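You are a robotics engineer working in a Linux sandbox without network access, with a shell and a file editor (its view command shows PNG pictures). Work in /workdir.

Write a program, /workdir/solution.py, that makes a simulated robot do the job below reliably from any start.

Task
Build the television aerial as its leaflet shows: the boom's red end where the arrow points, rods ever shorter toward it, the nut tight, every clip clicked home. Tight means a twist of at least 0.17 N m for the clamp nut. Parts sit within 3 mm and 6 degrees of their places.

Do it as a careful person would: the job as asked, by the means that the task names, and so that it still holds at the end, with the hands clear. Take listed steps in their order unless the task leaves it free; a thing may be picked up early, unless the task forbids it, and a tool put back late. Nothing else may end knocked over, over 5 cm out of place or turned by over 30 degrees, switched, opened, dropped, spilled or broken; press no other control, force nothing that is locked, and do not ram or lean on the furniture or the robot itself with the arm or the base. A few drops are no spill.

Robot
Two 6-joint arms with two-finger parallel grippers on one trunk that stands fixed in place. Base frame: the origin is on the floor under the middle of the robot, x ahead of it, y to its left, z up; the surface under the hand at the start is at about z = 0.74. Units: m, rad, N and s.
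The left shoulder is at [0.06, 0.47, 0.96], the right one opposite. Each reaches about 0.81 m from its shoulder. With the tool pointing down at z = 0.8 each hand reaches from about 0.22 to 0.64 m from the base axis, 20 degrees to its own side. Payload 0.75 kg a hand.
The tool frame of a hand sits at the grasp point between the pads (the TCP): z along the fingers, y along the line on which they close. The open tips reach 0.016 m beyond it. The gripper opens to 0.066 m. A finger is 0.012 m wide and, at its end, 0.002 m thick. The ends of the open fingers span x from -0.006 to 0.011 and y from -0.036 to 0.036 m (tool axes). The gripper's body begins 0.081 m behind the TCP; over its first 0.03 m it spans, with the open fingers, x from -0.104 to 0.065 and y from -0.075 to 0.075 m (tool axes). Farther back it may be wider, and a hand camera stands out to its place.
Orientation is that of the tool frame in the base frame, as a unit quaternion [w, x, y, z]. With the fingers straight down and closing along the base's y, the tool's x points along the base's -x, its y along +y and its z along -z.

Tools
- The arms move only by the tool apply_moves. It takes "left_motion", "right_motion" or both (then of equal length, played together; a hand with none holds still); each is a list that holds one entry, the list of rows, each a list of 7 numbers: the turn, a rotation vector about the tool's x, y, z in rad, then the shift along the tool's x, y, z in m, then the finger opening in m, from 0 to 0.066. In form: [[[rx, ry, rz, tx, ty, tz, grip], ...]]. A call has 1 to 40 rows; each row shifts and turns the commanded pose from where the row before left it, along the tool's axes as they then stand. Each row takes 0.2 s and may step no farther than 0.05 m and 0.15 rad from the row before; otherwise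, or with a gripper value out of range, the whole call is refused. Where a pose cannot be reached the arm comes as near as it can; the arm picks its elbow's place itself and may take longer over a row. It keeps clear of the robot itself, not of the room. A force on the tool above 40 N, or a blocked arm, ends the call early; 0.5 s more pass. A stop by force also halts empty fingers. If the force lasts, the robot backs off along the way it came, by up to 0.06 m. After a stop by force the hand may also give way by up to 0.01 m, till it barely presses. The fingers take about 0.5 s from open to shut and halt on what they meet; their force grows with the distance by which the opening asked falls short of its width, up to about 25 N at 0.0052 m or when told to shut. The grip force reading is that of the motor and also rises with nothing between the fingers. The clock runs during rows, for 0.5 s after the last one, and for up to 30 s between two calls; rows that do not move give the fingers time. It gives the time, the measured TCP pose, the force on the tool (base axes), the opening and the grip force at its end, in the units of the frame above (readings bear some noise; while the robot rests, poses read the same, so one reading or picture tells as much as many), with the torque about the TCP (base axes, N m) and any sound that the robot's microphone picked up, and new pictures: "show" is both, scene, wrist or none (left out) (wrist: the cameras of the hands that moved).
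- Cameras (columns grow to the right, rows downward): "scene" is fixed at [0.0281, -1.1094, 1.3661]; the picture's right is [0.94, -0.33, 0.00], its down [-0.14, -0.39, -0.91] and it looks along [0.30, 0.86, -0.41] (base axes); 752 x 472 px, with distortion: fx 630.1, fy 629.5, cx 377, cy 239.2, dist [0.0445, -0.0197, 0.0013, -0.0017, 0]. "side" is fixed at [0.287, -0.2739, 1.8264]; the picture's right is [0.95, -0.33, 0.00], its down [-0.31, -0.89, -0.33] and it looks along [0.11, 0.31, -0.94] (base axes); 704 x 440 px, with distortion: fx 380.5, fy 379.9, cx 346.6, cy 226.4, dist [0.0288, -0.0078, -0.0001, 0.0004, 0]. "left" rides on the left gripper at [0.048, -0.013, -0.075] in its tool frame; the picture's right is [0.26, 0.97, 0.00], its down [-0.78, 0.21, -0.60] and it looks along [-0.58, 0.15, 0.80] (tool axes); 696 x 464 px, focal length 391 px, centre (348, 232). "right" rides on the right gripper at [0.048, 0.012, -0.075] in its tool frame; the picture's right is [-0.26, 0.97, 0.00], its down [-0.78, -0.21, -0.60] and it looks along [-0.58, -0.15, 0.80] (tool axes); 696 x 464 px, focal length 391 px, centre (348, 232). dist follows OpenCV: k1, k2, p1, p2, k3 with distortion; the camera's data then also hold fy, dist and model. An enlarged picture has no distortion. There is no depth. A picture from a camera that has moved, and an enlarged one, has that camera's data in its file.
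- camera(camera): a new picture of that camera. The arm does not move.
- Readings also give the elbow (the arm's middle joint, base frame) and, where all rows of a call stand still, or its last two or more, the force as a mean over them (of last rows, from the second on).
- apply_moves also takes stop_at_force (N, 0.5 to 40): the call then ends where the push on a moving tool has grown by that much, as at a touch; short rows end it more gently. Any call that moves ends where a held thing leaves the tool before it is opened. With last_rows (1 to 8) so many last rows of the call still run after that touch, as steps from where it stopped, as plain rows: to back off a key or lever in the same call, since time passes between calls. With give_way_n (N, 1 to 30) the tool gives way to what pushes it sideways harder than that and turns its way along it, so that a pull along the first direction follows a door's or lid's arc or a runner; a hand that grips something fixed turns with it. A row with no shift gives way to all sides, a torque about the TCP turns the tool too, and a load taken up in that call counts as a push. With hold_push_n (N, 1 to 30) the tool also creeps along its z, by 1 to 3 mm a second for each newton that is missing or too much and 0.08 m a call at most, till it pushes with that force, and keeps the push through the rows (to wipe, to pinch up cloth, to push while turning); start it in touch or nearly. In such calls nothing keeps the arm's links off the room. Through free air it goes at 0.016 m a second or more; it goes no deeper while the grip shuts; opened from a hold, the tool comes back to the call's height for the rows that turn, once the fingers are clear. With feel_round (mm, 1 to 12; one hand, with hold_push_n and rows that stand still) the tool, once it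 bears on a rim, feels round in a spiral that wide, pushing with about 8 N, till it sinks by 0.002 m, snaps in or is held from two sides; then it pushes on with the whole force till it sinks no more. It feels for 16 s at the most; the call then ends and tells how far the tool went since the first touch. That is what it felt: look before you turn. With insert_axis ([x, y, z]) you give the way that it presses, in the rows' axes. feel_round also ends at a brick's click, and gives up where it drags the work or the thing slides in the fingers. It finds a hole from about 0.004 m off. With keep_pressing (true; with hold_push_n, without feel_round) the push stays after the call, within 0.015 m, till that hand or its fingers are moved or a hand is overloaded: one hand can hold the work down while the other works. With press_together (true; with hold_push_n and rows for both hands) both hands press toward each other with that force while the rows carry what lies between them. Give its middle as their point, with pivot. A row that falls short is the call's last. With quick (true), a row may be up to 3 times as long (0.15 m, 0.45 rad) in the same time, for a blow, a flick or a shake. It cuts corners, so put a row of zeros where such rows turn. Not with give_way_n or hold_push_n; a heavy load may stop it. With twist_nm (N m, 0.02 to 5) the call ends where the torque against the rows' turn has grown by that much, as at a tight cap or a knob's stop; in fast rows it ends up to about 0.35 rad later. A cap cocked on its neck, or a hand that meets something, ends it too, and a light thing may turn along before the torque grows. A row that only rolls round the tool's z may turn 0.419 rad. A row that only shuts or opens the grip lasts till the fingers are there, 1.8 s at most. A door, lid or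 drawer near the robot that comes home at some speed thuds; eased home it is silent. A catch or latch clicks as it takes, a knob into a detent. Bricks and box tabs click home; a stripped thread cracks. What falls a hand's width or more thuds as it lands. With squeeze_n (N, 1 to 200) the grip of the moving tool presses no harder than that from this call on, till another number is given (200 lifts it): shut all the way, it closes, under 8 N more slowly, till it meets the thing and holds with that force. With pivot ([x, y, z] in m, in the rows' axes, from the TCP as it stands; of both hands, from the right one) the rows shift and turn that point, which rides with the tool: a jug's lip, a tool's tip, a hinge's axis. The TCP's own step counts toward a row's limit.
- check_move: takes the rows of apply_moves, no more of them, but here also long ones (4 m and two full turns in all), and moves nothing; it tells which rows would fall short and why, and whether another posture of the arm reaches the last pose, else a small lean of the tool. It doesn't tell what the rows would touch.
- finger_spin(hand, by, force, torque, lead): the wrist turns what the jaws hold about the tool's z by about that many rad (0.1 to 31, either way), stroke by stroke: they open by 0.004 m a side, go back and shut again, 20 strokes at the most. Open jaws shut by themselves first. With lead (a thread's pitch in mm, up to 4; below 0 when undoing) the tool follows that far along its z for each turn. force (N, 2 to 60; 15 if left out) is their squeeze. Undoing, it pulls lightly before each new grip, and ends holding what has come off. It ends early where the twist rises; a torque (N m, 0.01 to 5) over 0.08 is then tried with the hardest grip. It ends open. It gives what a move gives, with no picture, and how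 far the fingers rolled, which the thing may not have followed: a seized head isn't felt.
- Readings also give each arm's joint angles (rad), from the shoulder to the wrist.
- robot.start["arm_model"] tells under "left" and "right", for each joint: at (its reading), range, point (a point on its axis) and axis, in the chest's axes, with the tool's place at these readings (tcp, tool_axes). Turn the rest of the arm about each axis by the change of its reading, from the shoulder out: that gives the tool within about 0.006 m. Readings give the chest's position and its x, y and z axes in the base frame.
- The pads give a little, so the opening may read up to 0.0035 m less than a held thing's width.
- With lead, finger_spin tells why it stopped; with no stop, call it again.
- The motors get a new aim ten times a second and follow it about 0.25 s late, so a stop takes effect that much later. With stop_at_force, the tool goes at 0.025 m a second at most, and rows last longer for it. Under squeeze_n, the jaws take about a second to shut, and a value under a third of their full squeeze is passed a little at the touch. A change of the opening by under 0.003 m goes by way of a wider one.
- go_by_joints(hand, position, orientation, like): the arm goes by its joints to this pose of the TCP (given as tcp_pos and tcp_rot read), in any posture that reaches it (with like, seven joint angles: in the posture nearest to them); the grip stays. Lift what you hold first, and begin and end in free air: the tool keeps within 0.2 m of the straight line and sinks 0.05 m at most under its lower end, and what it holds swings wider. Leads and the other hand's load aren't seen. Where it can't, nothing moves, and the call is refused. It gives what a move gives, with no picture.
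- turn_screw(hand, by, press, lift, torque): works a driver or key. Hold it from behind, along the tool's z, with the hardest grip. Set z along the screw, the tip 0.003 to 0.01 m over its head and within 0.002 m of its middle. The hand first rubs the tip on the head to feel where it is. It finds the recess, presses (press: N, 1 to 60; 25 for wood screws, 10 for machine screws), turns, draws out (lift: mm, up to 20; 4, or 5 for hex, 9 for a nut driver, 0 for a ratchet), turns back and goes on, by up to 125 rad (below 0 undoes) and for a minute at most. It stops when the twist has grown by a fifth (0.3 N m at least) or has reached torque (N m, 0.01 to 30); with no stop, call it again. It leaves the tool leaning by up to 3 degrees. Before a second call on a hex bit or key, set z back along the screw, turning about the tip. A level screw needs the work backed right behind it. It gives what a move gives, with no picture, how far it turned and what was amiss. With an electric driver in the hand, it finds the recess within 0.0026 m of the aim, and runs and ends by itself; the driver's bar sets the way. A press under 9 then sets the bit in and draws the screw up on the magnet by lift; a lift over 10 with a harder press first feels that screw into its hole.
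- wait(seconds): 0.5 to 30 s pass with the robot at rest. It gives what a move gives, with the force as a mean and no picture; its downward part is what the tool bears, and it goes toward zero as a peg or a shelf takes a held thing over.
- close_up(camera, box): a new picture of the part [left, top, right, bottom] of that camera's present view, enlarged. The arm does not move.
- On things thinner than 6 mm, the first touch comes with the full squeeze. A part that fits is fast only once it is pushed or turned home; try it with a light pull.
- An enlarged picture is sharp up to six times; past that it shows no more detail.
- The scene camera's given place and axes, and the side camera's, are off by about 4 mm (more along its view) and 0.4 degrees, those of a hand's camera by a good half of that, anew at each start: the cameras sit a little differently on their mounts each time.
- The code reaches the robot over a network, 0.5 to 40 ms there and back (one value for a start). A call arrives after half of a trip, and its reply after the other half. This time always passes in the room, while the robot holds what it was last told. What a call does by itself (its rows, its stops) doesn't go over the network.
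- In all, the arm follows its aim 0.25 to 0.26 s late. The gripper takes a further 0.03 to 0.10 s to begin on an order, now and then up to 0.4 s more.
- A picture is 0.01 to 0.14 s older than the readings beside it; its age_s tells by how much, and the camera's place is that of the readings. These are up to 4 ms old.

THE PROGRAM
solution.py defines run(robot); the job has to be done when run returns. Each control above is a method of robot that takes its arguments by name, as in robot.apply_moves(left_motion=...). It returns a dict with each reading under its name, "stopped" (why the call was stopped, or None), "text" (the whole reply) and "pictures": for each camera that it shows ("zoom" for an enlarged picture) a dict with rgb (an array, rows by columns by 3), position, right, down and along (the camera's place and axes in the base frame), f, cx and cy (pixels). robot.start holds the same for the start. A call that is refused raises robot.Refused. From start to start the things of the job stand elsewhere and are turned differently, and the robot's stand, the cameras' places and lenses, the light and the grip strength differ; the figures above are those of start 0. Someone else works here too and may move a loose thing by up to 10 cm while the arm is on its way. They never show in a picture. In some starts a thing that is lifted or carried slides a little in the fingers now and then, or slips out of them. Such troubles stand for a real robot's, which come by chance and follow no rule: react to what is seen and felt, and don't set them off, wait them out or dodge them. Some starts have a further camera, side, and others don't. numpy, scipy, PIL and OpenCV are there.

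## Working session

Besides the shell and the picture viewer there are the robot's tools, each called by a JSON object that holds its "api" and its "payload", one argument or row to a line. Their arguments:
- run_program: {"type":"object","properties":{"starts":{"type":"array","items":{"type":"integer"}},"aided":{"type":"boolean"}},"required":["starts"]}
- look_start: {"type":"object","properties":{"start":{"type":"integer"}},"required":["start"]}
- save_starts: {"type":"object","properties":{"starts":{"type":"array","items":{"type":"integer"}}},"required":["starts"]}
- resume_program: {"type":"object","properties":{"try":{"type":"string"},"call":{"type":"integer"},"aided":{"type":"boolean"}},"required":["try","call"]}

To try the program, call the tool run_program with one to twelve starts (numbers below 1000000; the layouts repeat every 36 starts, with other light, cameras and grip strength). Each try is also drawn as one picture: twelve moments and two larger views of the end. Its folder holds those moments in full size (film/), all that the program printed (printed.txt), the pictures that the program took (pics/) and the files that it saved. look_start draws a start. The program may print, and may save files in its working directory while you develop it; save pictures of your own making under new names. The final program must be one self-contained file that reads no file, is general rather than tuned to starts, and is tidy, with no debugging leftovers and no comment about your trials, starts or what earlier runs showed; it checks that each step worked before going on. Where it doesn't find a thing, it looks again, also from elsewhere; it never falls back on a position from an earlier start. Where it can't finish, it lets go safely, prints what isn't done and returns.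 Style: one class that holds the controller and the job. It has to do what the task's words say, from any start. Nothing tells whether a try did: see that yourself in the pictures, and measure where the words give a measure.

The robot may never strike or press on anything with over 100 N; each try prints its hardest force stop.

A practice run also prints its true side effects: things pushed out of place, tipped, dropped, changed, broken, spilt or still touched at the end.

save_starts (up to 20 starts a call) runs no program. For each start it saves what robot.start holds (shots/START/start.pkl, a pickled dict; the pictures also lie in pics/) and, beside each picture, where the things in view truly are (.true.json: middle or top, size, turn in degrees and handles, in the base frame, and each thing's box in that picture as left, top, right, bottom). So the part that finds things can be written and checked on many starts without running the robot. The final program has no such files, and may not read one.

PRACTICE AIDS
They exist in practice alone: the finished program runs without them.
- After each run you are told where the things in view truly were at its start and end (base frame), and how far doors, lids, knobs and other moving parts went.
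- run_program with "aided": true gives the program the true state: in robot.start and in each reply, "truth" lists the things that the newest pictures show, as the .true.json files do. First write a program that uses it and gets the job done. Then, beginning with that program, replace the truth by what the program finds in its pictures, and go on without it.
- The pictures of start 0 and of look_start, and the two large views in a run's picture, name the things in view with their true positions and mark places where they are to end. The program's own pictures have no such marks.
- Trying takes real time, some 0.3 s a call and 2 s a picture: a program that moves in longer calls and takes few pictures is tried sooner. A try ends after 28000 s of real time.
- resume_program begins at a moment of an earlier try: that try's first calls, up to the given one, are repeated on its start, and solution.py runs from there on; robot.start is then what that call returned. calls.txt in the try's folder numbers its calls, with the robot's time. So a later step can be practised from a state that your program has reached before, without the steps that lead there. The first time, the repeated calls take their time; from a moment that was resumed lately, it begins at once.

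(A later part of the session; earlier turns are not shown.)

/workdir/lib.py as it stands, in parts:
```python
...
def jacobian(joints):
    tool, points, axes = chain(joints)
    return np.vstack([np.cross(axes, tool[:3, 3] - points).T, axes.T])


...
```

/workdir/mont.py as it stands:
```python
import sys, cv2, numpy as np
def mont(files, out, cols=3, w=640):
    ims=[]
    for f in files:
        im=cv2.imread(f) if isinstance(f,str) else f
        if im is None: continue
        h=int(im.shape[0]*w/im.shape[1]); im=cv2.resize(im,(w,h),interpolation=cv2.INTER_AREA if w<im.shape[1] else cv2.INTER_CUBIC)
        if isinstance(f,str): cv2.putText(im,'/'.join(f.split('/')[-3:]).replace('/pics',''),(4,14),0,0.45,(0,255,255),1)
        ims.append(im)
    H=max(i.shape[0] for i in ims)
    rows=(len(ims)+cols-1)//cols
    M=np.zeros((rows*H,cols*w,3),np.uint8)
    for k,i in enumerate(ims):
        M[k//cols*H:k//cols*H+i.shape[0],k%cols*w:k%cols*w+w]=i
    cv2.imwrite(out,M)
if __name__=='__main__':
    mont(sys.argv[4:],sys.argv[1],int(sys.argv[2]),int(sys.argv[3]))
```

```bash
cd /workdir && cat > tq.py <<'E'
from off import *
import re
def rows(run,a,b):
    for l in open(run+'/readings.txt'):
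        c=int(l.split()[0][1:])
        if a<=c<=b:
            g=[np.array(x.split(),float) for x in re.findall(r'\[([^\]]*)\]',l)]; q=np.radians(g[3]); J=jacobian(q)
            tau=J.T@np.r_[g[1],g[2]/100]; print(c,l.split()[2],'z',g[0][2],'tau',tau,'per N',J[2]*1,'q',g[3])
rows(sys.argv[1],int(sys.argv[2]),int(sys.argv[3]))
E
export OMP_NUM_THREADS=1; python3 tq.py runs/036_start6 327 346; python3 tq.py runs/036_start6 393 408
```

```text
327 l z 849.5 tau [-0.56 -2.55 -1.57  0.36 -0.22  0.09] per N [-0.   -0.63 -0.35  0.09 -0.04  0.  ] q [-63.9  55.1  47.5  29.8  62.2 109.2]
329 l z 844.8 tau [-1.79 -0.8  -4.75  0.29 -4.33 -0.01] per N [-0.   -0.63 -0.35  0.08 -0.04 -0.  ] q [-63.8  55.1  48.5  29.8  61.6 109. ]
331 l z 842.7 tau [-0.58 -2.22 -1.1   0.06  0.12 -0.04] per N [-0.   -0.63 -0.35  0.08 -0.04  0.  ] q [-63.8  55.   49.1  29.9  60.7 108.5]
333 l z 834.5 tau [ 0.5  -1.23  0.82 -0.    1.5  -0.02] per N [-0.   -0.63 -0.35  0.08 -0.04 -0.  ] q [-63.7  55.5  49.8  30.4  59.5 107.6]
335 l z 832.8 tau [ 1.86 -0.51  2.49  0.18  2.66  0.03] per N [-0.   -0.63 -0.35  0.08 -0.04  0.  ] q [-63.5  55.8  49.3  29.5  59.7 107.9]
337 l z 832.5 tau [ 1.24 -5.56 -4.05  1.41 -1.42  0.12] per N [-0.   -0.63 -0.35  0.08 -0.04 -0.  ] q [-63.5  55.8  49.4  29.6  59.6 107.6]
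339 l z 832.7 tau [ 0.8  -9.41 -8.29  2.2  -3.46  0.12] per N [-0.   -0.63 -0.35  0.08 -0.04  0.  ] q [-63.4  55.7  49.4  29.2  59.6 107.7]
341 l z 832.8 tau [ 1.65 -8.91 -7.29  2.25 -2.68  0.13] per N [-0.   -0.63 -0.35  0.08 -0.04  0.  ] q [-63.1  55.6  49.4  28.2  59.5 108. ]
343 l z 832.9 tau [ 3.52 -8.6  -6.67  2.54 -2.33  0.14] per N [-0.   -0.63 -0.35  0.08 -0.04 -0.  ] q [-62.9  55.4  49.6  27.2  59.3 107.9]
345 l z 832.9 tau [  3.04 -11.83 -10.02   3.1   -3.97   0.17] per N [-0.   -0.63 -0.35  0.07 -0.04 -0.  ] q [-62.7  55.3  49.6  26.8  59.2 107.9]
393 l z 849.0 tau [ 0.85 -1.51  0.14  0.16  1.09 -0.05] per N [-0.   -0.63 -0.35  0.09 -0.04 -0.  ] q [-64.2  54.2  49.7  31.2  61.6 105.8]
395 l z 835.1 tau [ 1.29  0.95  4.15 -0.32  3.96  0.03] per N [-0.   -0.63 -0.34  0.09 -0.03  0.  ] q [-64.3  55.9  49.1  31.7  61.1 105.2]
397 l z 832.9 tau [ 0.95 -3.24 -0.22  0.62  1.58  0.06] per N [-0.   -0.63 -0.34  0.09 -0.03 -0.  ] q [-64.2  56.1  49.   31.2  61.1 105.1]
399 l z 832.7 tau [-0.68 -9.44 -7.59  1.59 -2.8   0.07] per N [-0.   -0.63 -0.34  0.09 -0.04 -0.  ] q [-64.   56.   49.1  30.8  60.8 104.8]
401 l z 832.8 tau [ 1.64 -9.5  -7.2   2.3  -2.27  0.1 ] per N [-0.   -0.63 -0.34  0.08 -0.04 -0.  ] q [-63.9  56.1  48.7  30.   61.1 105.3]
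403 l z 832.8 tau [ 3.78 -6.08 -2.32  1.9   0.68  0.14] per N [-0.   -0.63 -0.34  0.08 -0.04  0.  ] q [-63.6  56.1  48.5  28.9  61.2 105.5]
405 l z 832.8 tau [  2.37 -11.53  -8.52   2.68  -2.71   0.13] per N [-0.   -0.63 -0.35  0.08 -0.04  0.  ] q [-63.5  56.1  48.3  28.5  61.3 105.1]
407 l z 832.7 tau [  2.17 -13.78 -11.8    3.35  -4.79   0.21] per N [-0.   -0.63 -0.35  0.08 -0.04  0.  ] q [-63.2  55.9  48.6  27.8  60.9 105.2]
```

```bash
cd /workdir; wc -l src/*.py; cat src/10_parts.py src/30_class.py
```

```text
   173 src/00_head.py
   156 src/05_shapes.py
    26 src/08_gripper.py
   223 src/10_parts.py
    26 src/30_class.py
   140 src/40_motion.py
   140 src/50_survey.py
   128 src/55_fit.py
   218 src/57_find.py
    82 src/58_search.py
   287 src/60_plan.py
    94 src/65_foot.py
   309 src/70_handle.py
    98 src/80_job.py
  2100 total


# --------------------------------------------------------------- the parts
# Each part is drawn upright, with its origin at the middle of its underside and x along the boom.

BOOM_HOLES = {"bracket": -191, "dipole": -137, "brown": -91.3, "red": -46.3, "nut": 0, "orange": 42,
              "yellow": 75, "green": 108, "blue": 141, "purple": 174, "grey": 207}
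DIRECTOR_LENGTHS = {"red": 149, "brown": 156, "orange": 142, "yellow": 135, "green": 128, "blue": 121,
                    "purple": 114, "grey": 107}
HALF_TURNS = (0, np.pi)
ANY_TURN = np.radians(np.arange(0, 360, 20))
TIPS = [axis * angle for axis in (X, -X, Y, -Y) for angle in (0.11, 0.22)]
# The nut slides down its stud until it is this far over the washer; from there on it is screwed.
THREAD, PITCH, STROKE = 0.0065, 0.001, 5.4
# Readings of torque on the nut, with the wrist's friction in them: one that will do, and the one aimed at.
TIGHT, SURELY_TIGHT = 0.25, 0.3


def clip_pieces(length, paint):
    """The two legs and the peg with which a part clips onto the boom."""
    legs = [prism(np.multiply([(9.4, 0), (11.55, 0), (11.55, 9.1), (7.8, 9.1), (7.8, 1.5)], (side, 1)),
                  0, both(length), paint, 0.15) for side in (-1, 1)]
    return [*legs, prism(circle(6, count=12), 2, (3, 9.1), paint)]


def rod_pieces(length, paint):
    end = length / 2
    return [block(12.05, 23.1, (9.1, 20.9), paint, 0.7), *clip_pieces(12.1, paint),
            tube((0, 5.7 - end, 15), (0, end - 5.7, 15), 5.9, "rod"),
            *[tube((0, side * (end - 5.7), 15), (0, side * end, 15), 6.4, paint) for side in (-1, 1)]]


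def foot_pieces():
    wall = [(8, 59), (12, 59), (12, 66), (9.6, 66), (8, 64.4)]
    arrow = [(44.7, -4.8), (58.3, -4.8), (58.3, -12.5), (73.2, 0), (58.3, 12.5), (58.3, 4.8), (44.7, 4.8)]
    tip = [np.c_[circle(diameter, count=12), [height] * 12] for diameter, height in ((6, 87), (4.6, 88))]
    return [block(179.4, 113.2, (3, 20.9), "black", 6), block(32, 23.7, (20.9, 59), "black", 0.5),
            *[prism(np.multiply(wall, (side, 1)), 0, both(32), "black") for side in (-1, 1)],
            prism(circle(6, count=12), 2, (59, 87), "metal"), solid(*tip, "metal"),
            prism(circle(11.2, (0, -40.1), 6), 2, (20.9, 23.4), "metal"),
            prism(circle(5.1, (0, -40.1), 12), 2, (23.4, 35.3), "metal"),
            mark(np.add(arrow, (0, -32.3)), 21.1, "red")]


def boom_pieces():
    return [block((-211, 214), 15.1, (0, 15.1), "metal", 0.1), block((214, 224), 14.6, (0.2, 14.8), "red", 0.7),
            block((-217, -211), 14.6, (0.2, 14.8), "black", 0.7),
            *[mark(circle(6.6, (x, 0), 12), height, "metal", facing)
              for x in BOOM_HOLES.values() for height, facing in ((15.1, 1), (0, -1))]]


def dipole_pieces():
    bend = [(12 * np.cos(angle), 68 + 12 * np.sin(angle), 11) for angle in np.linspace(0, np.pi, 6)]
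    loop = [(12, -21, 11), (12, -80, 11), (-2, -80, 11), (-12, -71, 11), (-12, -21, 11)]
    wires = ([(12, 21, 11), *bend, (-12, 21, 11)], loop)
    return [block(39, 42.9, (9.1, 13), "black", 0.6), *clip_pieces(27, "black"),
            *[block((side * 12.9, side * 16), 35.9, (13, 19.9), "black", 0.6) for side in (-1, 1)],
            *[block(25.8, (side * 14.9, side * 18), (13, 19.9), "black", 0.6) for side in (-1, 1)],
            *[tube(start, end, 3.9, "rod") for wire in wires for start, end in zip(wire, wire[1:])]]


def bracket_pieces():
    posts = ((14, 71), (-20, 35))
    return [block(43.8, 22.9, (9.1, 15), "black", 0.6), *clip_pieces(43.8, "black"),
            *[block((x - 7.85, x + 7.85), 14.9, (15, top), "black", 0.4) for x, top in posts],
            *[mark(circle(7.2, (x, 0), 12), top, "black") for x, top in posts]]


def balun_pieces():
    return [block(24.2, 28.2, (0, 1.5), "board", 0.1), block(12, 14, (1.5, 15.6), "black", 2),
            *[block(13, (y - 0.45, y + 0.45), (1.5, 16.1), "copper") for y in (-3, -1, 1, 3)]]


def nut_pieces():
    return [prism(circle(19.4), 2, (0, 6.3), "black"), prism(circle(21.9), 2, (6.3, 16), "black"),
            mark(circle(6.6), 16, "black"), mark(circle(6.6), 0, "black", -1)]


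def grips_at(point, closing, width, around=None, depth=4.5, cost=0.0, seats=True, across_pad=PAD_MIDDLE):
    """The ways to hold a part at a point (mm): between two faces, or anywhere around an axis.

    The fingertips reach beyond the point by the depth. Some grips serve only to move a part about."""
    grips = []
    for spin in np.radians((0, 180) if around is None else np.arange(0, 360, 10 + 10 * around[2])):
        across = turn((Z if closing[2] == 0 else X) * spin if around is None else around * spin) @ closing
        first = unit(np.cross(across, Z if abs(across[2]) < 0.99 else X))
        for lean in np.radians(np.arange(0, 360, 7.5)):
            forward = turn(across * lean) @ first
            if around is None or around[2] or abs(forward @ around) < 0.6:
                axes = np.array([np.cross(across, forward), across, forward]).T
                pad = np.array([across_pad, 0, FINGER_END - depth * MM])
                grips += [Record(hand=hand, tool=frame(np.multiply(point, MM) - axes @ pad, axes), pad=pad,
                                 width=width * MM, cost=cost, seats=seats) for hand in range(len(HANDS))]
    return grips


def landmark(paint, point, size, reach=5, tries=8, on_rod=False, score=0.33):
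    """The patch of paint by which a part is spotted, how far off that may be, and how many spots to try."""
    return Record(paint=list(PAINTS).index(paint), point=np.multiply(point, MM), size=size * MM, reach=reach * MM,
                  tries=tries, on_rod=on_rod, score=score)


def part_of(name, pieces, spotted_by, grips, base=None, seat=(0, 0, 0), entry=6.5, turns=(0,), sides=(),
            slants=(), clicks=True, push=12, tips=TIPS):
    """A part: how it looks and is held, where it sits on its base, and how far it slides in to get there.

    The turns about z are those that leave it the same. The sides and slants are other ways in which it can lie,
    and the tips are tilts from which it falls upright. It is pressed home with no more than the push."""
    grips = Record(**{field: np.array([vars(grip)[field] for grip in grips]) for field in vars(grips[0])})
    return Record(name=name, pieces=pieces, shape=shape_of(*pieces), landmark=spotted_by, grips=grips, base=base,
                  seat=frame(np.multiply(seat, MM)), entry=entry * MM, turns=turns, sides=sides,
                  slants=[unit(Z + 0.55 * way) for way in slants], clicks=clicks, push=push, tips=tips,
                  pose=None, fitting=None, source=None, lost=False, spoiled=[], mirages=[])


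def make_fixtures():
    """The things that the parts are laid out on."""
    ribs = [block(50, (y - 5, y + 5), (8, 16), "wood") for y in (-120, 120)]
    shapes = {"pink mat": shape_of(block(327, 177, (0, 8), "pink", 1), block((-144, -104), 7, (8, 16), "pink")),
              "cream mat": shape_of(block(327, 175, (0, 8), "cream", 1)),
              "cradle": shape_of(block(50, 279.5, (0, 8), "wood", 0.5), *ribs)}
    return {name: Record(name=name, shape=shape, pose=None) for name, shape in shapes.items()}


def make_parts():
    """The parts, in the order of the leaflet."""
    def rod(name, length, paint, base, seat):
        grips = grips_at((0, 0, 17), X, 12)
        for y in (-26, 26):
            grips += grips_at((0, y, 15), X, 6, around=Y, depth=2.5, cost=1.5, seats=False)
        spotted_by = landmark(paint, (0, 0, 14), 16, 7.5, 10, True, 0.36 if paint in ("grey", "white") else 0.25)
        return part_of(name, rod_pieces(length, paint), spotted_by, grips, base, seat, turns=HALF_TURNS, sides=(X,))

    parts = [
        part_of("foot", foot_pieces(), landmark("red", (59, -32, 21), 16, tries=12, score=0.42),
                grips_at((0, 0, 50), Y, 24, depth=7) + grips_at((0, 0, 50), X, 32, depth=7)),
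        part_of("knob", [prism(circle(22.1), 2, (0, 16.1), "white", 0.8)],
                landmark("white", (0, 0, 10), 22, tries=16, score=0.5), grips_at((0, 0, 7), Y, 22, around=Z, depth=4),
                "foot", (0, -40.1, 24.3), 11.5, ANY_TURN, (X,), (X,), push=14),
        part_of("boom", boom_pieces(), landmark("red", (219, 0, 8), 12, tries=12, score=0.5),
                grips_at((0, 0, 13.5), Y, 15, depth=3.5) + grips_at((0, 0, 7.5), Z, 15, depth=1, seats=False),
                "foot", (0, 0, 59.2), 29, sides=(Y,), clicks=False, push=8, tips=(0.66 * X, -0.66 * X)),
        part_of("washer", [prism(circle(12), 2, (0, 1.6), "metal"), mark(circle(6.6), 1.6, "metal")],
                landmark("metal", (0, 0, 1), 11, tries=40), grips_at((0, 0, 0.8), Y, 12, around=Z, depth=2.5),
                "foot", (0, 0, 74.3), 14, ANY_TURN, clicks=False, push=0),
        part_of("nut", nut_pieces(), landmark("black", (0, 0, 10), 22, score=0.45),
                grips_at((0, 0, 12), Y, 22, around=Z, depth=4),
                "foot", (0, 0, 75.9 + THREAD / MM), 5.5, ANY_TURN, (X,), (X,), clicks=False, push=6),
        *[rod(paint + " director", length, paint, "boom", (BOOM_HOLES[paint], 0, 6))
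          for paint, length in DIRECTOR_LENGTHS.items()],
        part_of("dipole", dipole_pieces(), landmark("black", (0, 0, 14), 40, score=0.4),
                grips_at((0, 0, 11), Y, 43, depth=4) + grips_at((0, 0, 11.5), X, 39, depth=2.5, cost=1, seats=False),
                "boom", (BOOM_HOLES["dipole"], 0, 6)),
        part_of("balun", balun_pieces(), landmark("board", (0, 0, 2), 26, reach=7.5, score=0.2),
                grips_at((0, 0, 12.5), Y, 14, depth=4) + grips_at((0, 0, 12.5), X, 13, depth=4, cost=0.5),
                "dipole", (0, 0, 13), 7, HALF_TURNS, slants=(X, Y), clicks=False, push=4),
        part_of("cover", [block(39, 42.9, (0, 20.8), "white", 0.7)],
                landmark("white", (0, 0, 14), 40, reach=7.5, score=0.5),
                grips_at((0, 0, 14), X, 39) + grips_at((0, 0, 14), Y, 43), "dipole", (0, 0, 13), 7, HALF_TURNS, (X, Y)),
        part_of("bracket", bracket_pieces(), landmark("black", (3, 0, 20), 28, reach=12.5, score=0.4),
                grips_at((0, 0, 12), Y, 23) + grips_at((14, 0, 45), X, 15.7, depth=3, cost=1, seats=False),
                "boom", (BOOM_HOLES["bracket"], 0, 6), sides=(Y, -Y, X)),
        rod("low reflector", 175, "white", "bracket", (-20, 0, 25.9)),
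        rod("high reflector", 175, "white", "bracket", (14, 0, 61.9)),
    ]
    return {part.name: part for part in parts}


# ---------------------------------------------------------------- the bench

TABLE = 0.74
HOVER = 0.07
# How many steps the job may take, and how many of them may fail in a row.
STEPS, TRIES = 160, 10
# The moment about its post that the foot bears before it tips.
TIPPING = 1.6
# How far the fingertips may be planned to reach below the bench, which they then graze.
GRAZE = 0.002
CELL = 0.002
BENCH = np.dstack(np.meshgrid(np.arange(0.2, 0.82, CELL), np.arange(-0.72, 0.72, CELL), 0, indexing="ij"))
FLOORS = (0, 0.008, 0.016)
# The value of an edge map where nothing can be seen: as good as a poor edge.
BLANK = 60
# Survey stations: x and sideways distance of the spot looked at, range, yaw and lean of the tool.
SURVEY = ((0.36, 0.20, 0.33, 0.3, -0.35), (0.30, 0.16, 0.28, -0.1, -0.1), (0.34, 0.02, 0.33, 0.9, -0.3),
          (0.41, 0.08, 0.28, 0.2, 0.0), (0.54, 0.02, 0.36, 0.6, -0.05), (0.60, 0.16, 0.33, -0.3, 0.05),
          (0.66, 0.30, 0.29, 0.3, 0.1), (0.62, 0.34, 0.32, 0.9, 0.0), (0.56, 0.44, 0.28, 1.5, 0.1),
          (0.56, 0.48, 0.32, -0.2, -0.15), (0.36, 0.50, 0.32, -1.2, -0.3), (0.30, 0.50, 0.28, 0.1, -0.1),
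          (0.30, 0.38, 0.28, 1.0, -0.1), (0.40, 0.34, 0.30, -0.7, -0.25))

# Looks around a spot: how far beyond and beside it, and the yaw and lean of the tool.
CLOSE_LOOKS = ((0, 0, 0, -0.3), (0, 0.06, 0.8, -0.2), (0.05, 0, 0, 0.1), (0, -0.06, -0.8, -0.2), (-0.06, 0, 0.3, -0.5))
# Where the leaflet and the neighbour's instruments may stand, with y from the middle of this job's place.
SURROUNDINGS = shape_of(prism([(665, 0), (900, 0), (900, 260), (770, 260)], 1, (-250, 250), "white"),
                        block((550, 800), (510, 800), (0, 120), "white"))


def cells_of(points):
    """The index of the bench's cells that these points lie over."""
    cells = np.round((points[..., :2] - BENCH[0, 0, :2]) / CELL).astype(int)
    return tuple(np.moveaxis(np.clip(cells, 0, np.subtract(BENCH.shape[:2], 1)), -1, 0))


def spread_over(xs, ys, yaws):
    """Level poses at all these places and headings."""
    turned = [turn(Z * yaw) for yaw in yaws]
    return np.array([frame((x, y, 0), axes) for x in xs for y in ys for axes in turned])


def glide(start, goals, count=9):
    """For each goal, level poses along the straight way to it."""
    shares = np.linspace(0, 1, count)[:, None]
    turns = wrap(heading(goals) - heading(start))[:, None, None] * shares * Z
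    poses = np.tile(start, (len(goals), count, 1, 1))
    poses[..., :3, :3] = Rotation.from_rotvec(turns.reshape(-1, 3)).as_matrix().reshape(-1, count, 3, 3) @ start[:3, :3]
    poses[..., :2, 3] += shares * (goals[:, None, :2, 3] - start[:2, 3])
    return poses


def widened(cells, margin):
    """A map of the bench in which each cell has the greatest value within a margin."""
    size = 2 * round(margin / CELL) + 1
    return cv2.dilate(np.float32(cells), cv2.getStructuringElement(cv2.MORPH_ELLIPSE, (size, size)))


class AerialBuilder:
    """The controller of both arms, and the job."""

    def __init__(self, robot):
        self.robot = robot
        self.sited, self.tight = False, False
        # The last sound of a clip, where the last one popped out, and how many have snapped in and stayed.
        self.sound, self.pop_place, self.clicks = None, np.zeros(3), 0
        self.arms = {}
        start = robot.start
        for hand in HANDS:
            w, *xyz = start[hand + "_tcp_rot"]
            tool = frame(start[hand + "_tcp_pos"], Rotation.from_quat([*xyz, w]).as_matrix())
            picture = start["pictures"].get(hand) or robot.camera(camera=hand)["pictures"][hand]
            axes = np.array([picture["right"], picture["down"], picture["along"]]).T
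            camera = frame(picture["position"], Rotation.from_matrix(axes).as_matrix())
            shoulder = np.add(start["chest position"], start["arm_model"][hand]["point"][1])
            self.arms[hand] = Record(
                hand=hand, side=np.sign(shoulder[1]), shoulder=shoulder,
                mount=inverse(tool) @ camera, calibration=np.zeros(len(CALIBRATION_SPREAD)),
                slack=np.zeros(6), opening=OPEN, held=None, parked=False, cast=np.ones(3))
        self.parts, self.fixtures = make_parts(), make_fixtures()
        self.table, self.station = TABLE, 0.0
        self.read(start)
```

```bash
cd /workdir; cat src/40_motion.py
```

```text
    # ------------------------------------------------------------ kinematics

    def read(self, reply):
        """Takes in the readings of a reply."""
        self.reply = reply
        for hand, arm in self.arms.items():
            joints = np.delete(reply[hand + "_joint angles"], 2) * JOINT_SIGNS[hand]
            miss = reply[hand + "_tcp_pos"] - arm.shoulder - chain(joints)[0][:3, 3]
            moves = jacobian(joints)[:3]
            arm.joints = joints + moves.T @ np.linalg.solve(moves @ moves.T + 0.2 * np.eye(3), miss)
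            arm.width = reply[hand + "_width"]
            arm.tool = self.tool_pose(arm, arm.joints)
            if arm.held:
                self.put(arm.held, arm.tool @ arm.hold)
        for self.sound in re.findall(r"\b(?:snap|pop)", " ".join(re.findall("heard.*", reply["text"]))):
            self.clicks += 1 if self.sound == "snap" else -1
            if self.sound == "pop":
                self.pop_place = min(self.arms.values(), key=lambda arm: arm.tool[2, 3]).tool[:3, 3]

    @staticmethod
    def joint_error(joints, calibration):
        return calibration[:6] + np.r_[0, calibration[12:], 0] * gravity_load(joints)

    def tool_pose(self, arm, joints, calibration=None):
        """Where the tool truly is at these joint readings."""
        calibration = arm.calibration if calibration is None else calibration
        return shifted(chain(joints + self.joint_error(joints, calibration))[0], arm.shoulder)

    @staticmethod
    def camera_mount(arm, calibration=None):
        return nudged(np.eye(4), (arm.calibration if calibration is None else calibration)[6:12]) @ arm.mount

    @staticmethod
    def within_reach(arm, tool):
        """The pose, drawn level toward the shoulder as far as the arm needs."""
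        wrist = tool[:3, 3] - tool[:3, 2] * WRIST - arm.shoulder
        excess = max(np.hypot(*wrist[:2]) - np.sqrt(REACH ** 2 - wrist[2] ** 2), 0)
        return shifted(tool, -excess * unit(wrist * [1, 1, 0]))

    def joints_for(self, arm, tool):
        """The joint readings at which the tool truly has this pose, or comes nearest to it."""
        joints = solve_joints(self.within_reach(arm, tool)[:3, 3] - arm.shoulder, tool[:3, :3])
        joints -= self.joint_error(joints - arm.calibration[:6], arm.calibration)
        return np.clip(wrap(joints), JOINT_LOW, JOINT_HIGH)

    # ---------------------------------------------------------------- motion

    def trace(self, arm, goals, pace=0.042):
        """Joint angles, one set a row, along straight lines through the goal poses."""
        path = [arm.joints]
        for goal in goals:
            first, last = path[-1], self.joints_for(arm, goal)
            origin, end = self.tool_pose(arm, first), self.tool_pose(arm, last)
            shift = end[:3, 3] - origin[:3, 3]
            between = [chain(first + share * (last - first))[0] for share in np.linspace(0, 1, 5)]
            angle = sum(np.linalg.norm(difference(a, b)[3:]) for a, b in zip(between, between[1:]))
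            count = int(np.ceil(max(np.linalg.norm(shift) / pace, angle / min(0.135, 5 * pace), 1)))
            shares = list(np.arange(1, count + 1) / count)
            if goal is goals[-1] and max(np.linalg.norm(shift), angle / 5) / count > 0.012:
                shares.insert(-1, 1 - 0.2 / count)
            for share in shares:
                blend = first + share * (last - first)
                joints = self.joints_for(arm, frame(origin[:3, 3] + share * shift, self.tool_pose(arm, blend)[:3, :3]))
                joints[5] = np.clip(blend[5] + wrap(joints[5] - blend[5]), JOINT_LOW[5], JOINT_HIGH[5])
                path.append(joints)
        return path[1:]

    @staticmethod
    def rows_for(arm, path, rest):
        """Rows that lead each motor's aim by its dead band; the last goal, its lead, and each joint's last stroke.

        To rest, the aims end in the middle of the dead band, where the joints do not creep."""
        joints, slack = arm.joints, arm.slack
        pose, strokes, aims, rows = chain(joints + slack)[0], np.zeros(6), [], []
        for goal in path:
            change = np.where(np.abs(goal - joints) > 0.0004, goal - joints, 0)
            strokes = np.where(change * strokes < 0, 0, strokes) + change
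            slack = np.where(change == 0, slack, np.where(change < 0, *dead_band(goal)))
            if not aims and np.abs(slack - arm.slack).max() > 0.008:
                aims.append(joints + slack)
            joints = joints + change
            aims.append(joints + slack)
        if rest:
            slack = dead_band(joints).mean(0)
            aims += [aims[-1], aims[-1], joints + slack]
        for aim in aims:
            step, pose = inverse(pose) @ chain(aim)[0], chain(aim)[0]
            rotation, shift = turn_vector(step), step[:3, 3]
            count = int(max(np.linalg.norm(shift) / 0.0495, np.linalg.norm(rotation) / 0.149)) + 1
            for index in range(count):
                local = turn(rotation * index / count).T @ shift / count
                rows.append([*map(float, rotation / count), *map(float, local), float(arm.opening)])
        return rows, joints, slack, strokes

    def follow(self, paths, touching=False, rest=False, show="none", **options):
        """Plays a joint path for each hand given."""
        plans = {hand: self.rows_for(self.arms[hand], path, rest) for hand, path in paths.items()}
        length = max(len(plan[0]) for plan in plans.values())
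        for first in range(0, length, 40):
            motions = {}
            for hand, (rows, *_) in plans.items():
                still = [[0.0] * 6 + [float(self.arms[hand].opening)]] * (length - len(rows))
                motions[hand + "_motion"] = [(rows + still)[first:first + 40]]
            self.read(self.robot.apply_moves(**motions, show=show if first + 40 >= length else "none", **options))
            if self.reply["stopped"]:
                break
        for hand, (_, goal, lead, strokes) in plans.items():
            arm = self.arms[hand]
            band, short = dead_band(arm.joints), goal - arm.joints
            arm.slack, arm.parked = lead + short, False
            if self.reply["stopped"]:
                arm.slack = band.mean(0)
            elif not touching:
                has_moved = (strokes != 0) & (np.abs(strokes) - short * np.sign(strokes) > 0.001)
                arm.slack = np.where(has_moved, lead + np.clip(0.7 * short, -0.005, 0.005),
                                     np.clip(arm.slack, band[0] - 0.005, band[1] + 0.005))
        if self.reply["stopped"] and "twist_nm" not in options:
            raise RuntimeError(f"the arm was stopped: {self.reply['stopped']}")

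    def move(self, arm, *goals, opening=None, pace=0.042, **options):
        if opening is not None:
            arm.opening = min(opening, OPEN)
        self.follow({arm.hand: self.trace(arm, goals, pace)}, **options)

    def set_opening(self, arm, opening, rows=1, **options):
        arm.opening = min(opening, OPEN)
        self.follow({arm.hand: [arm.joints] * rows}, touching=True, **options)

    def relax(self, arm):
        """Stops pressing on whatever the tool touches."""
        self.follow({arm.hand: [arm.joints]}, touching=True, rest=True)

    def settle(self, arm, goal, tolerance=0.0012, tries=3):
        """Goes gently to a pose close by, again where the arm's scatter leaves it too far off."""
        for _ in range(tries):
            self.move(arm, goal, pace=0.008, rest=True)
            self.say('   settle', difference(goal, arm.tool) * 1e3)  #DEV
            if np.abs(difference(goal, arm.tool)[:3]).max() < tolerance:
                return
```

```bash
cd /workdir; cat src/70_handle.py
```

```text
    # -------------------------------------------------------------- handling

    def travel(self, arm, goal, opening=None, via=(), pace=0.042, **options):
        """Goes up over everything, across, and down to the goal."""
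        for other in self.arms.values():
            if other is not arm and not other.parked:
                self.park(other)
        self.cross(arm, goal, opening, via, pace, **options)

    def cross(self, arm, goal, opening=None, via=(), pace=0.042, **options):
        carried = self.family(arm.held) if arm.held else []
        points = np.vstack([np.zeros(3), *[apply(inverse(arm.tool) @ part.pose, part.shape.skin) for part in carried]])
        last = self.joints_for(arm, goal)
        tools = np.array([self.tool_pose(arm, joints) for joints in np.linspace(arm.joints, last, 9)])
        lowest = np.min([*lowest_of_hand(tools, OPEN), apply_each(tools, points)[..., 2].min(1)], 0)
        height = self.top(*carried) + (tools[:, 2, 3] - lowest).max() + 0.03
        goals = [shifted(pose, Z * max(height - pose[2, 3], 0)) for pose in (arm.tool, *via, goal)]
        self.move(arm, *goals, goal, opening=opening, pace=pace, **options)

    def carry(self, arm, goal):
        """Carries the held part to a pose. The boom is swung round over the middle of the bench."""
        tool, via = goal @ inverse(arm.hold), []
        if arm.held.name == "boom" and abs(wrap(heading(goal @ inverse(arm.held.pose)))) > 0.6:
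            via = [shifted(pose, X * (0.42 - pose[0, 3])) for pose in (arm.tool, tool)]
        self.travel(arm, tool, via=via, pace=0.03)

    def park(self, arm):
        self.cross(arm, frame([0.3, arm.side * 0.5, 1.02], DOWN))
        arm.parked = True

    def latest_view(self, arm):
        picture = self.reply["pictures"].get(arm.hand)
        return self.view_of(arm, picture) if picture else self.photograph(arm)

    def track(self, part, views, spread=0.003):
        """Measures a part anew, with all that is fitted to it, as it lies in the last of the views."""
        distance = np.linalg.norm(views[-1].camera[:3, 3] - part.pose[:3, 3])
        reach, lean = int(np.clip(2 * spread * views[-1].f / distance, 6, 24)), lean_of(part.pose)
        level = np.linalg.norm(lean) < 0.06
        weight = self.lying_weight(part, part.pose, [spread, spread, 0.002], 0.004 if level else 0.03, 0.06)
        found = self.fit(self.whole_shape(part), nudged(part.pose, np.r_[0, 0, 0, lean * level]), views, weight,
                         self.bodies(*self.family(part)), (reach, (reach + 3) // 2, 4, 3))
        self.note('track', part, found, difference(found.seen[-1], part.pose))  #DEV
        if found.met[-1] < 0.8 * part.landmark.score * (found.shown[-1] + 8):
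            part.lost = True
            raise RuntimeError(f"the {part.name} is not where it was")
        self.put(part, found.seen[-1])

    def measure_hold(self, arm, view):
        """Measures how the held part sits in the fingers: as it was gripped, unless it has plainly slid."""
        part, pad = arm.held, view.tool @ frame(arm.grip.pad)
        if arm.width < arm.grip.width - 0.005:
            raise RuntimeError(f"the {part.name} has slipped out of the fingers")

        def fit_from(pose, spread):
            weight = weight_at(weight_of([spread, 0.0004, spread], [0.01, 35 * spread, 0.01]), pad, pose)
            return self.fit(part.shape, pose, [view], weight, self.bodies(part), (12, 7, 4, 3), VIEW_SLACK / 10)

        found, slid = fit_from(view.tool @ arm.anchor, 0.0006), [fit_from(part.pose, 0.0016)]
        if max(found.score, slid[0].score) < max(part.landmark.score, 0.8 * arm.clarity):
            self.note('poor hold', part, found, np.zeros(1))  #DEV
            slid += [fit_from(pad @ frame((x, 0, z), turn(Y * angle)) @ inverse(pad) @ part.pose, 0.0016)
                     for x in (-0.004, 0, 0.004) for z in (0, 0.004) for angle in (-0.25, 0, 0.25)]
        best = max(slid, key=lambda found: found.score)
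        if best.score > 1.12 * found.score:
            self.say('   slid', part.name, found.score, best.score)  #DEV
            found, arm.anchor = best, inverse(view.tool) @ best.pose
        self.note('hold', part, found, difference(inverse(view.tool) @ found.pose, arm.hold))  #DEV
        if found.score < 0.7 * part.landmark.score:
            raise RuntimeError(f"the {part.name} is not in the fingers as it should be")
        arm.hold, arm.clarity = inverse(view.tool) @ found.pose, found.score
        self.put(part, found.pose)

    def grasp(self, part, plan):
        """Looks at a part from close by and grips it."""
        arm, grip = plan.arm, plan.grip
        self.travel(arm, part.pose @ grip.tool @ frame(-Z * HOVER), OPEN, show="wrist")
        views = [self.latest_view(arm)]
        self.track(part, views, 0.005)
        self.move(arm, part.pose @ grip.tool @ frame(-Z * 0.025), opening=plan.opening, pace=0.02, show="wrist")
        views.append(self.latest_view(arm))
        self.track(part, views, 0.002)
        part.spoiled.append(grip)
        self.settle(arm, part.pose @ grip.tool)
        self.set_opening(arm, 0, 2)
        self.say('gripped', part.name, arm.width * 1e3, grip.width * 1e3, self.reply[arm.hand + '_finger_force'])  #DEV
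        if not -0.004 < arm.width - grip.width < 0.003:
            self.release(arm, max(plan.opening, arm.width + 0.008))
            part.lost = True
            raise RuntimeError(f"the fingers did not close on the {part.name}")
        off = difference(inverse(arm.tool) @ part.pose @ grip.tool @ frame(grip.pad), frame(grip.pad))
        self.say('   off', off * 1e3)  #DEV
        arm.hold = nudged(frame(grip.pad), off * [1, 0, 1, 0, 1, 0]) @ inverse(grip.tool @ frame(grip.pad))
        arm.held, arm.grip, arm.anchor, arm.clarity = part, grip, arm.hold, 0.0
        if part.pose[2, 3] < self.table + 0.045 and part.fitting is None:
            part.source = part.pose

    def take(self, part, plan):
        arm = plan.arm
        self.grasp(part, plan)
        self.move(arm, shifted(arm.tool, 0.04 * Z), pace=0.015, show="wrist")
        self.measure_hold(arm, self.latest_view(arm))

    def release(self, arm, opening=None, push=0):
        """Opens the fingers and draws them back. A clip is let go under a light push, lest it be pulled out."""
        opening = opening or self.best_opening(arm.tool, arm.width + 0.001, self.bodies(*self.family(arm.held)))[1]
        if push:
            self.bear(arm, arm.tool, push, rows=1)
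        else:
            self.relax(arm)
        arm.held, tool = None, arm.tool
        self.set_opening(arm, opening)
        self.move(arm, tool @ frame(-Z * 0.03), pace=0.015)

    def step_back(self, arm):
        """Draws the open hand back until it has a good view of where it has been."""
        self.move(arm, arm.tool @ frame(-Z * 0.04), opening=OPEN, show="wrist")
        return self.latest_view(arm)

    def set_down(self, arm, goal, rest):
        """Carries the held part to a pose on the bench, lets go, and looks whether it has come to rest as meant."""
        part = arm.held
        self.carry(arm, shifted(goal, 0.02 * Z))
        self.move(arm, shifted(goal, 0.008 * Z) @ inverse(arm.hold), pace=0.008, show="wrist")
        self.measure_hold(arm, self.latest_view(arm))
        self.move(arm, shifted(goal, -0.0025 * Z) @ inverse(arm.hold), pace=0.004, touching=True)
        self.put(part, shifted(rest, (part.pose - goal)[:3, 3] * [1, 1, 0]))
        resting = part.pose
        self.release(arm)
        self.put(part, resting)
        self.track(part, [self.step_back(arm)], 0.005)

    def slide(self, foot, plan):
        """Draws the foot over the bench, bearing some of its weight."""
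        arm = plan.arm
        self.grasp(foot, plan)
        path = [pose @ inverse(arm.hold) for pose in glide(foot.pose, plan.goal[None])[0]]
        self.move(arm, *[shifted(tool, 0.008 * Z) for tool in path], pace=0.008)
        self.say('slid', difference(path[-1], arm.tool) * 1e3)  #DEV
        self.move(arm, nudged(path[-1], difference(path[-1], arm.tool) * [1, 1, 0, 0, 0, 1]), pace=0.004)
        self.say('slid', difference(path[-1], arm.tool) * 1e3)  #DEV
        self.leave_foot(arm)

    def leave_foot(self, arm):
        foot = arm.held
        self.release(arm)
        self.put(foot, frame([*foot.pose[:2, 3], foot.source[2, 3]], turn(Z * heading(foot.pose))))
        self.track(foot, [self.step_back(arm)], 0.005)

    # --------------------------------------------------------------- seating

    def sight(self, arm, fitting, views):
        """Looks how far the held part is from its seat, in the seat's axes."""
        part, view = arm.held, self.latest_view(arm)
        self.measure_hold(arm, view)
        self.track(self.parts["foot"], [*views[-1:], view], 0.002 if views else 0.004)
        views.append(view)
        miss = difference(inverse(self.parts[part.base].pose @ fitting) @ part.pose, np.eye(4))
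        self.say('sight', part.name, miss * 1e3)  #DEV
        return miss

    def over_seat(self, arm, fitting, height):
        """The tool pose that has the held part at a height over its seat."""
        return self.parts[arm.held.base].pose @ fitting @ frame(Z * height) @ inverse(arm.hold)

    def steer(self, arm, fitting, views):
        """Lets the held part down to hang over its seat, by sight. It only sinks, as the joints have play."""
        for height in arm.held.entry + np.array([0.01, 0.0075, 0.005]):
            self.move(arm, self.over_seat(arm, fitting, height), pace=0.008)
            miss = self.sight(arm, fitting, views)
            if np.hypot(*miss[:2]) < 0.0016 and np.linalg.norm(miss[3:]) < 0.03:
                return
        if np.hypot(*miss[:2]) > 0.005 or np.linalg.norm(miss[3:]) > 0.1:
            raise RuntimeError(f"the {arm.held.name} cannot be brought over its seat")

    def bear(self, arm, goal, force, rows=3):
        """Aims at a pose, and beyond it by what each joint gives under a downward push on the held part."""
        joints = self.joints_for(arm, goal)
        moves = jacobian(joints)
        push = -Z * force
        give = (push @ moves[:3] + np.cross(goal[:3, :3] @ arm.hold[:3, 3], push) @ moves[3:]) / STIFFNESS
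        path = [arm.joints + (joints + give - arm.joints) * (row + 1) / rows for row in range(rows)]
        self.follow({arm.hand: path}, touching=True)

    def pushes(self, part):
        """Ever harder pushes on a part, short of tipping the foot."""
        lever = np.linalg.norm((part.pose - self.parts["foot"].pose)[:2, 3])
        return np.arange(2, min(part.push, TIPPING / max(lever, MM)) + 0.5, 2)

    def insert(self, arm, fitting, views, strays):
        """Lowers the held part into its seat and presses it home; says whether it got there.

        The aim allows for how far earlier landings strayed."""
        part, depth = arm.held, max(arm.held.entry - 0.009, 0.0005)
        self.steer(arm, fitting, views)
        bias = sum(strays, np.zeros(3)) / (len(strays) + 0.7)
        self.move(arm, self.over_seat(arm, fitting @ frame(-bias), depth), pace=0.002, touching=True)
        goal, miss = self.over_seat(arm, fitting, 0), self.sight(arm, fitting, views)
        strays.append(np.clip(miss[:3] + bias, -0.002, 0.002) * [1, 1, 0])
        has_entered = miss[2] < part.entry - 0.0025
        if np.hypot(*miss[:2]) > (0.003 if has_entered else 0.0013 if part.push else 0):
            return self.sound == "snap"
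        if not part.push:
            return True
        if depth > 0.001 and has_entered:
            self.move(arm, goal, pace=0.003, touching=True)
        for force in self.pushes(part):
            if self.sound == "snap" or (force > 2 and miss[2] > part.entry - 0.0025):
                break
            self.bear(arm, goal, force)
            miss = self.sight(arm, fitting, views)
            if not part.clicks and miss[2] < 0.0015:
                break
        return self.sound == "snap" if part.clicks else np.abs(miss[:3]).max() < 0.003

    def sits_home(self, part, views):
        """Whether the views show a part in its seat."""
        self.track(self.parts["foot"], views)
        found = self.fit(part.shape, part.pose, views, weight_of(0.002, 0.03), self.bodies(part))
        miss = difference(inverse(part.pose) @ found.pose, np.eye(4))
        self.note('check', part, found, miss)  #DEV
        return (found.score > 0.75 * part.landmark.score and np.abs(miss[:3]).max() < 0.003
                and np.hypot(*miss[3:5]) < 0.09)

    def seat(self, part, plan):
        """Takes a part to its seat, and lets go of it only when it is home."""
        arm, base, views, strays = plan.arm, self.parts[part.base], [], []
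        fitting = inverse(base.pose) @ plan.goal
        self.take(part, plan)
        self.carry(arm, shifted(plan.goal, Z * (part.entry + 0.025)))
        self.sight(arm, fitting, views)
        self.sound = None
        while not self.insert(arm, fitting, views, strays):
            self.move(arm, self.over_seat(arm, fitting, part.entry + 0.02), pace=0.008)
            if len(strays) == TRIES:
                raise RuntimeError(f"the {part.name} does not go home")
        self.release(arm, push=2 * part.clicks)
        part.fitting = fitting
        self.put(base, base.pose)
        if not self.sits_home(part, [self.step_back(arm)]) and not part.clicks:
            part.lost = True
            raise RuntimeError(f"the {part.name} does not sit in its place")

    def clips(self):
        return [part for part in self.parts.values() if part.clicks and part.fitting is not None]

    def press_clips(self):
        """Presses the clips home again, from the place where one popped out, until that one has snapped back."""
        for part in sorted(self.clips(), key=lambda part: np.linalg.norm(part.pose[:3, 3] + 0.02 * Z - self.pop_place)):
            plan = self.plan_in_place(part) if self.clicks < len(self.clips()) else None
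            if plan:
                self.say('press', part.name, self.clicks, len(self.clips()))  #DEV
                self.grasp(part, plan)
                goal = plan.arm.tool
                for force in self.pushes(part):
                    if self.clicks < len(self.clips()):
                        self.bear(plan.arm, goal, force)
                self.release(plan.arm, push=2)
                self.track(self.parts["foot"], [self.step_back(plan.arm)])
        self.clicks = len(self.clips())

    # ------------------------------------------------------- turning the nut

    def roll(self, arm, angle, **options):
        """Turns the hand about its own axis; gives the torque about that."""
        path = np.linspace(arm.joints, arm.joints + np.eye(6)[5] * angle, int(angle / 0.145) + 2)
        self.follow({arm.hand: path[1:]}, touching=True, **options)
        return -np.dot(self.reply[arm.hand + "_wrist_torque"], arm.tool[:3, 2])

    def over_nut(self, arm, roll):
        """The upright tool pose that grips the nut, with the wrist rolled to this angle."""
        joints = self.joints_for(arm, self.parts["nut"].pose @ frame(Z * (0.0075 + FINGER_END), DOWN))
        return self.tool_pose(arm, np.r_[joints[:5], roll])

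    def tighten(self):
        """Screws the nut down, stroke by stroke, and then tightens it in small steps."""
        nut, foot, snug = self.parts["nut"], self.parts["foot"], False
        arm = min(self.arms.values(), key=lambda arm: np.linalg.norm(arm.shoulder - nut.pose[:3, 3]))
        self.travel(arm, self.over_nut(arm, -STROKE / 2) @ frame(-Z * 0.03), 0.034, show="wrist")
        for _ in range(18):
            self.track(foot, [self.latest_view(arm)])
            self.settle(arm, self.over_nut(arm, -STROKE / 2))
            self.set_opening(arm, 0, 2)
            if not 0.016 < arm.width < 0.024:
                raise RuntimeError("the fingers did not close on the nut")
            begun = arm.joints[5]
            if snug:
                torques = [self.roll(arm, 0.04) for _ in range(3)]
                while np.mean(torques[-3:]) < SURELY_TIGHT and len(torques) < 20:
                    torques.append(self.roll(arm, 0.04))
                self.say('torques', np.array(torques) * 100)  #DEV
                self.tight, snug = np.convolve(torques, np.ones(3) / 3).max() > TIGHT, False
            else:
                self.bear(arm, arm.tool, 2)
                torque = self.roll(arm, STROKE, twist_nm=0.12)
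                snug = bool(self.reply["stopped"]) or torque > 0.15
                self.say('stroke', arm.joints[5] - begun, torque, snug, arm.width * 1e3)  #DEV
            height = max(nut.fitting[2, 3] - PITCH * (arm.joints[5] - begun) / (2 * np.pi), nut.seat[2, 3] - THREAD)
            nut.fitting = frame(Z * height)
            self.relax(arm)
            self.set_opening(arm, 0.034)
            if self.tight:
                self.move(arm, arm.tool @ frame(-Z * 0.03), pace=0.015)
                nut.fitting = shifted(nut.seat, -THREAD * Z)
                nut.lost = not self.sits_home(nut, [self.step_back(arm)])
                return
            self.move(arm, self.over_nut(arm, -STROKE / 2) @ frame(-Z * 0.004), show="wrist")
        raise RuntimeError("the nut does not get tight")
```

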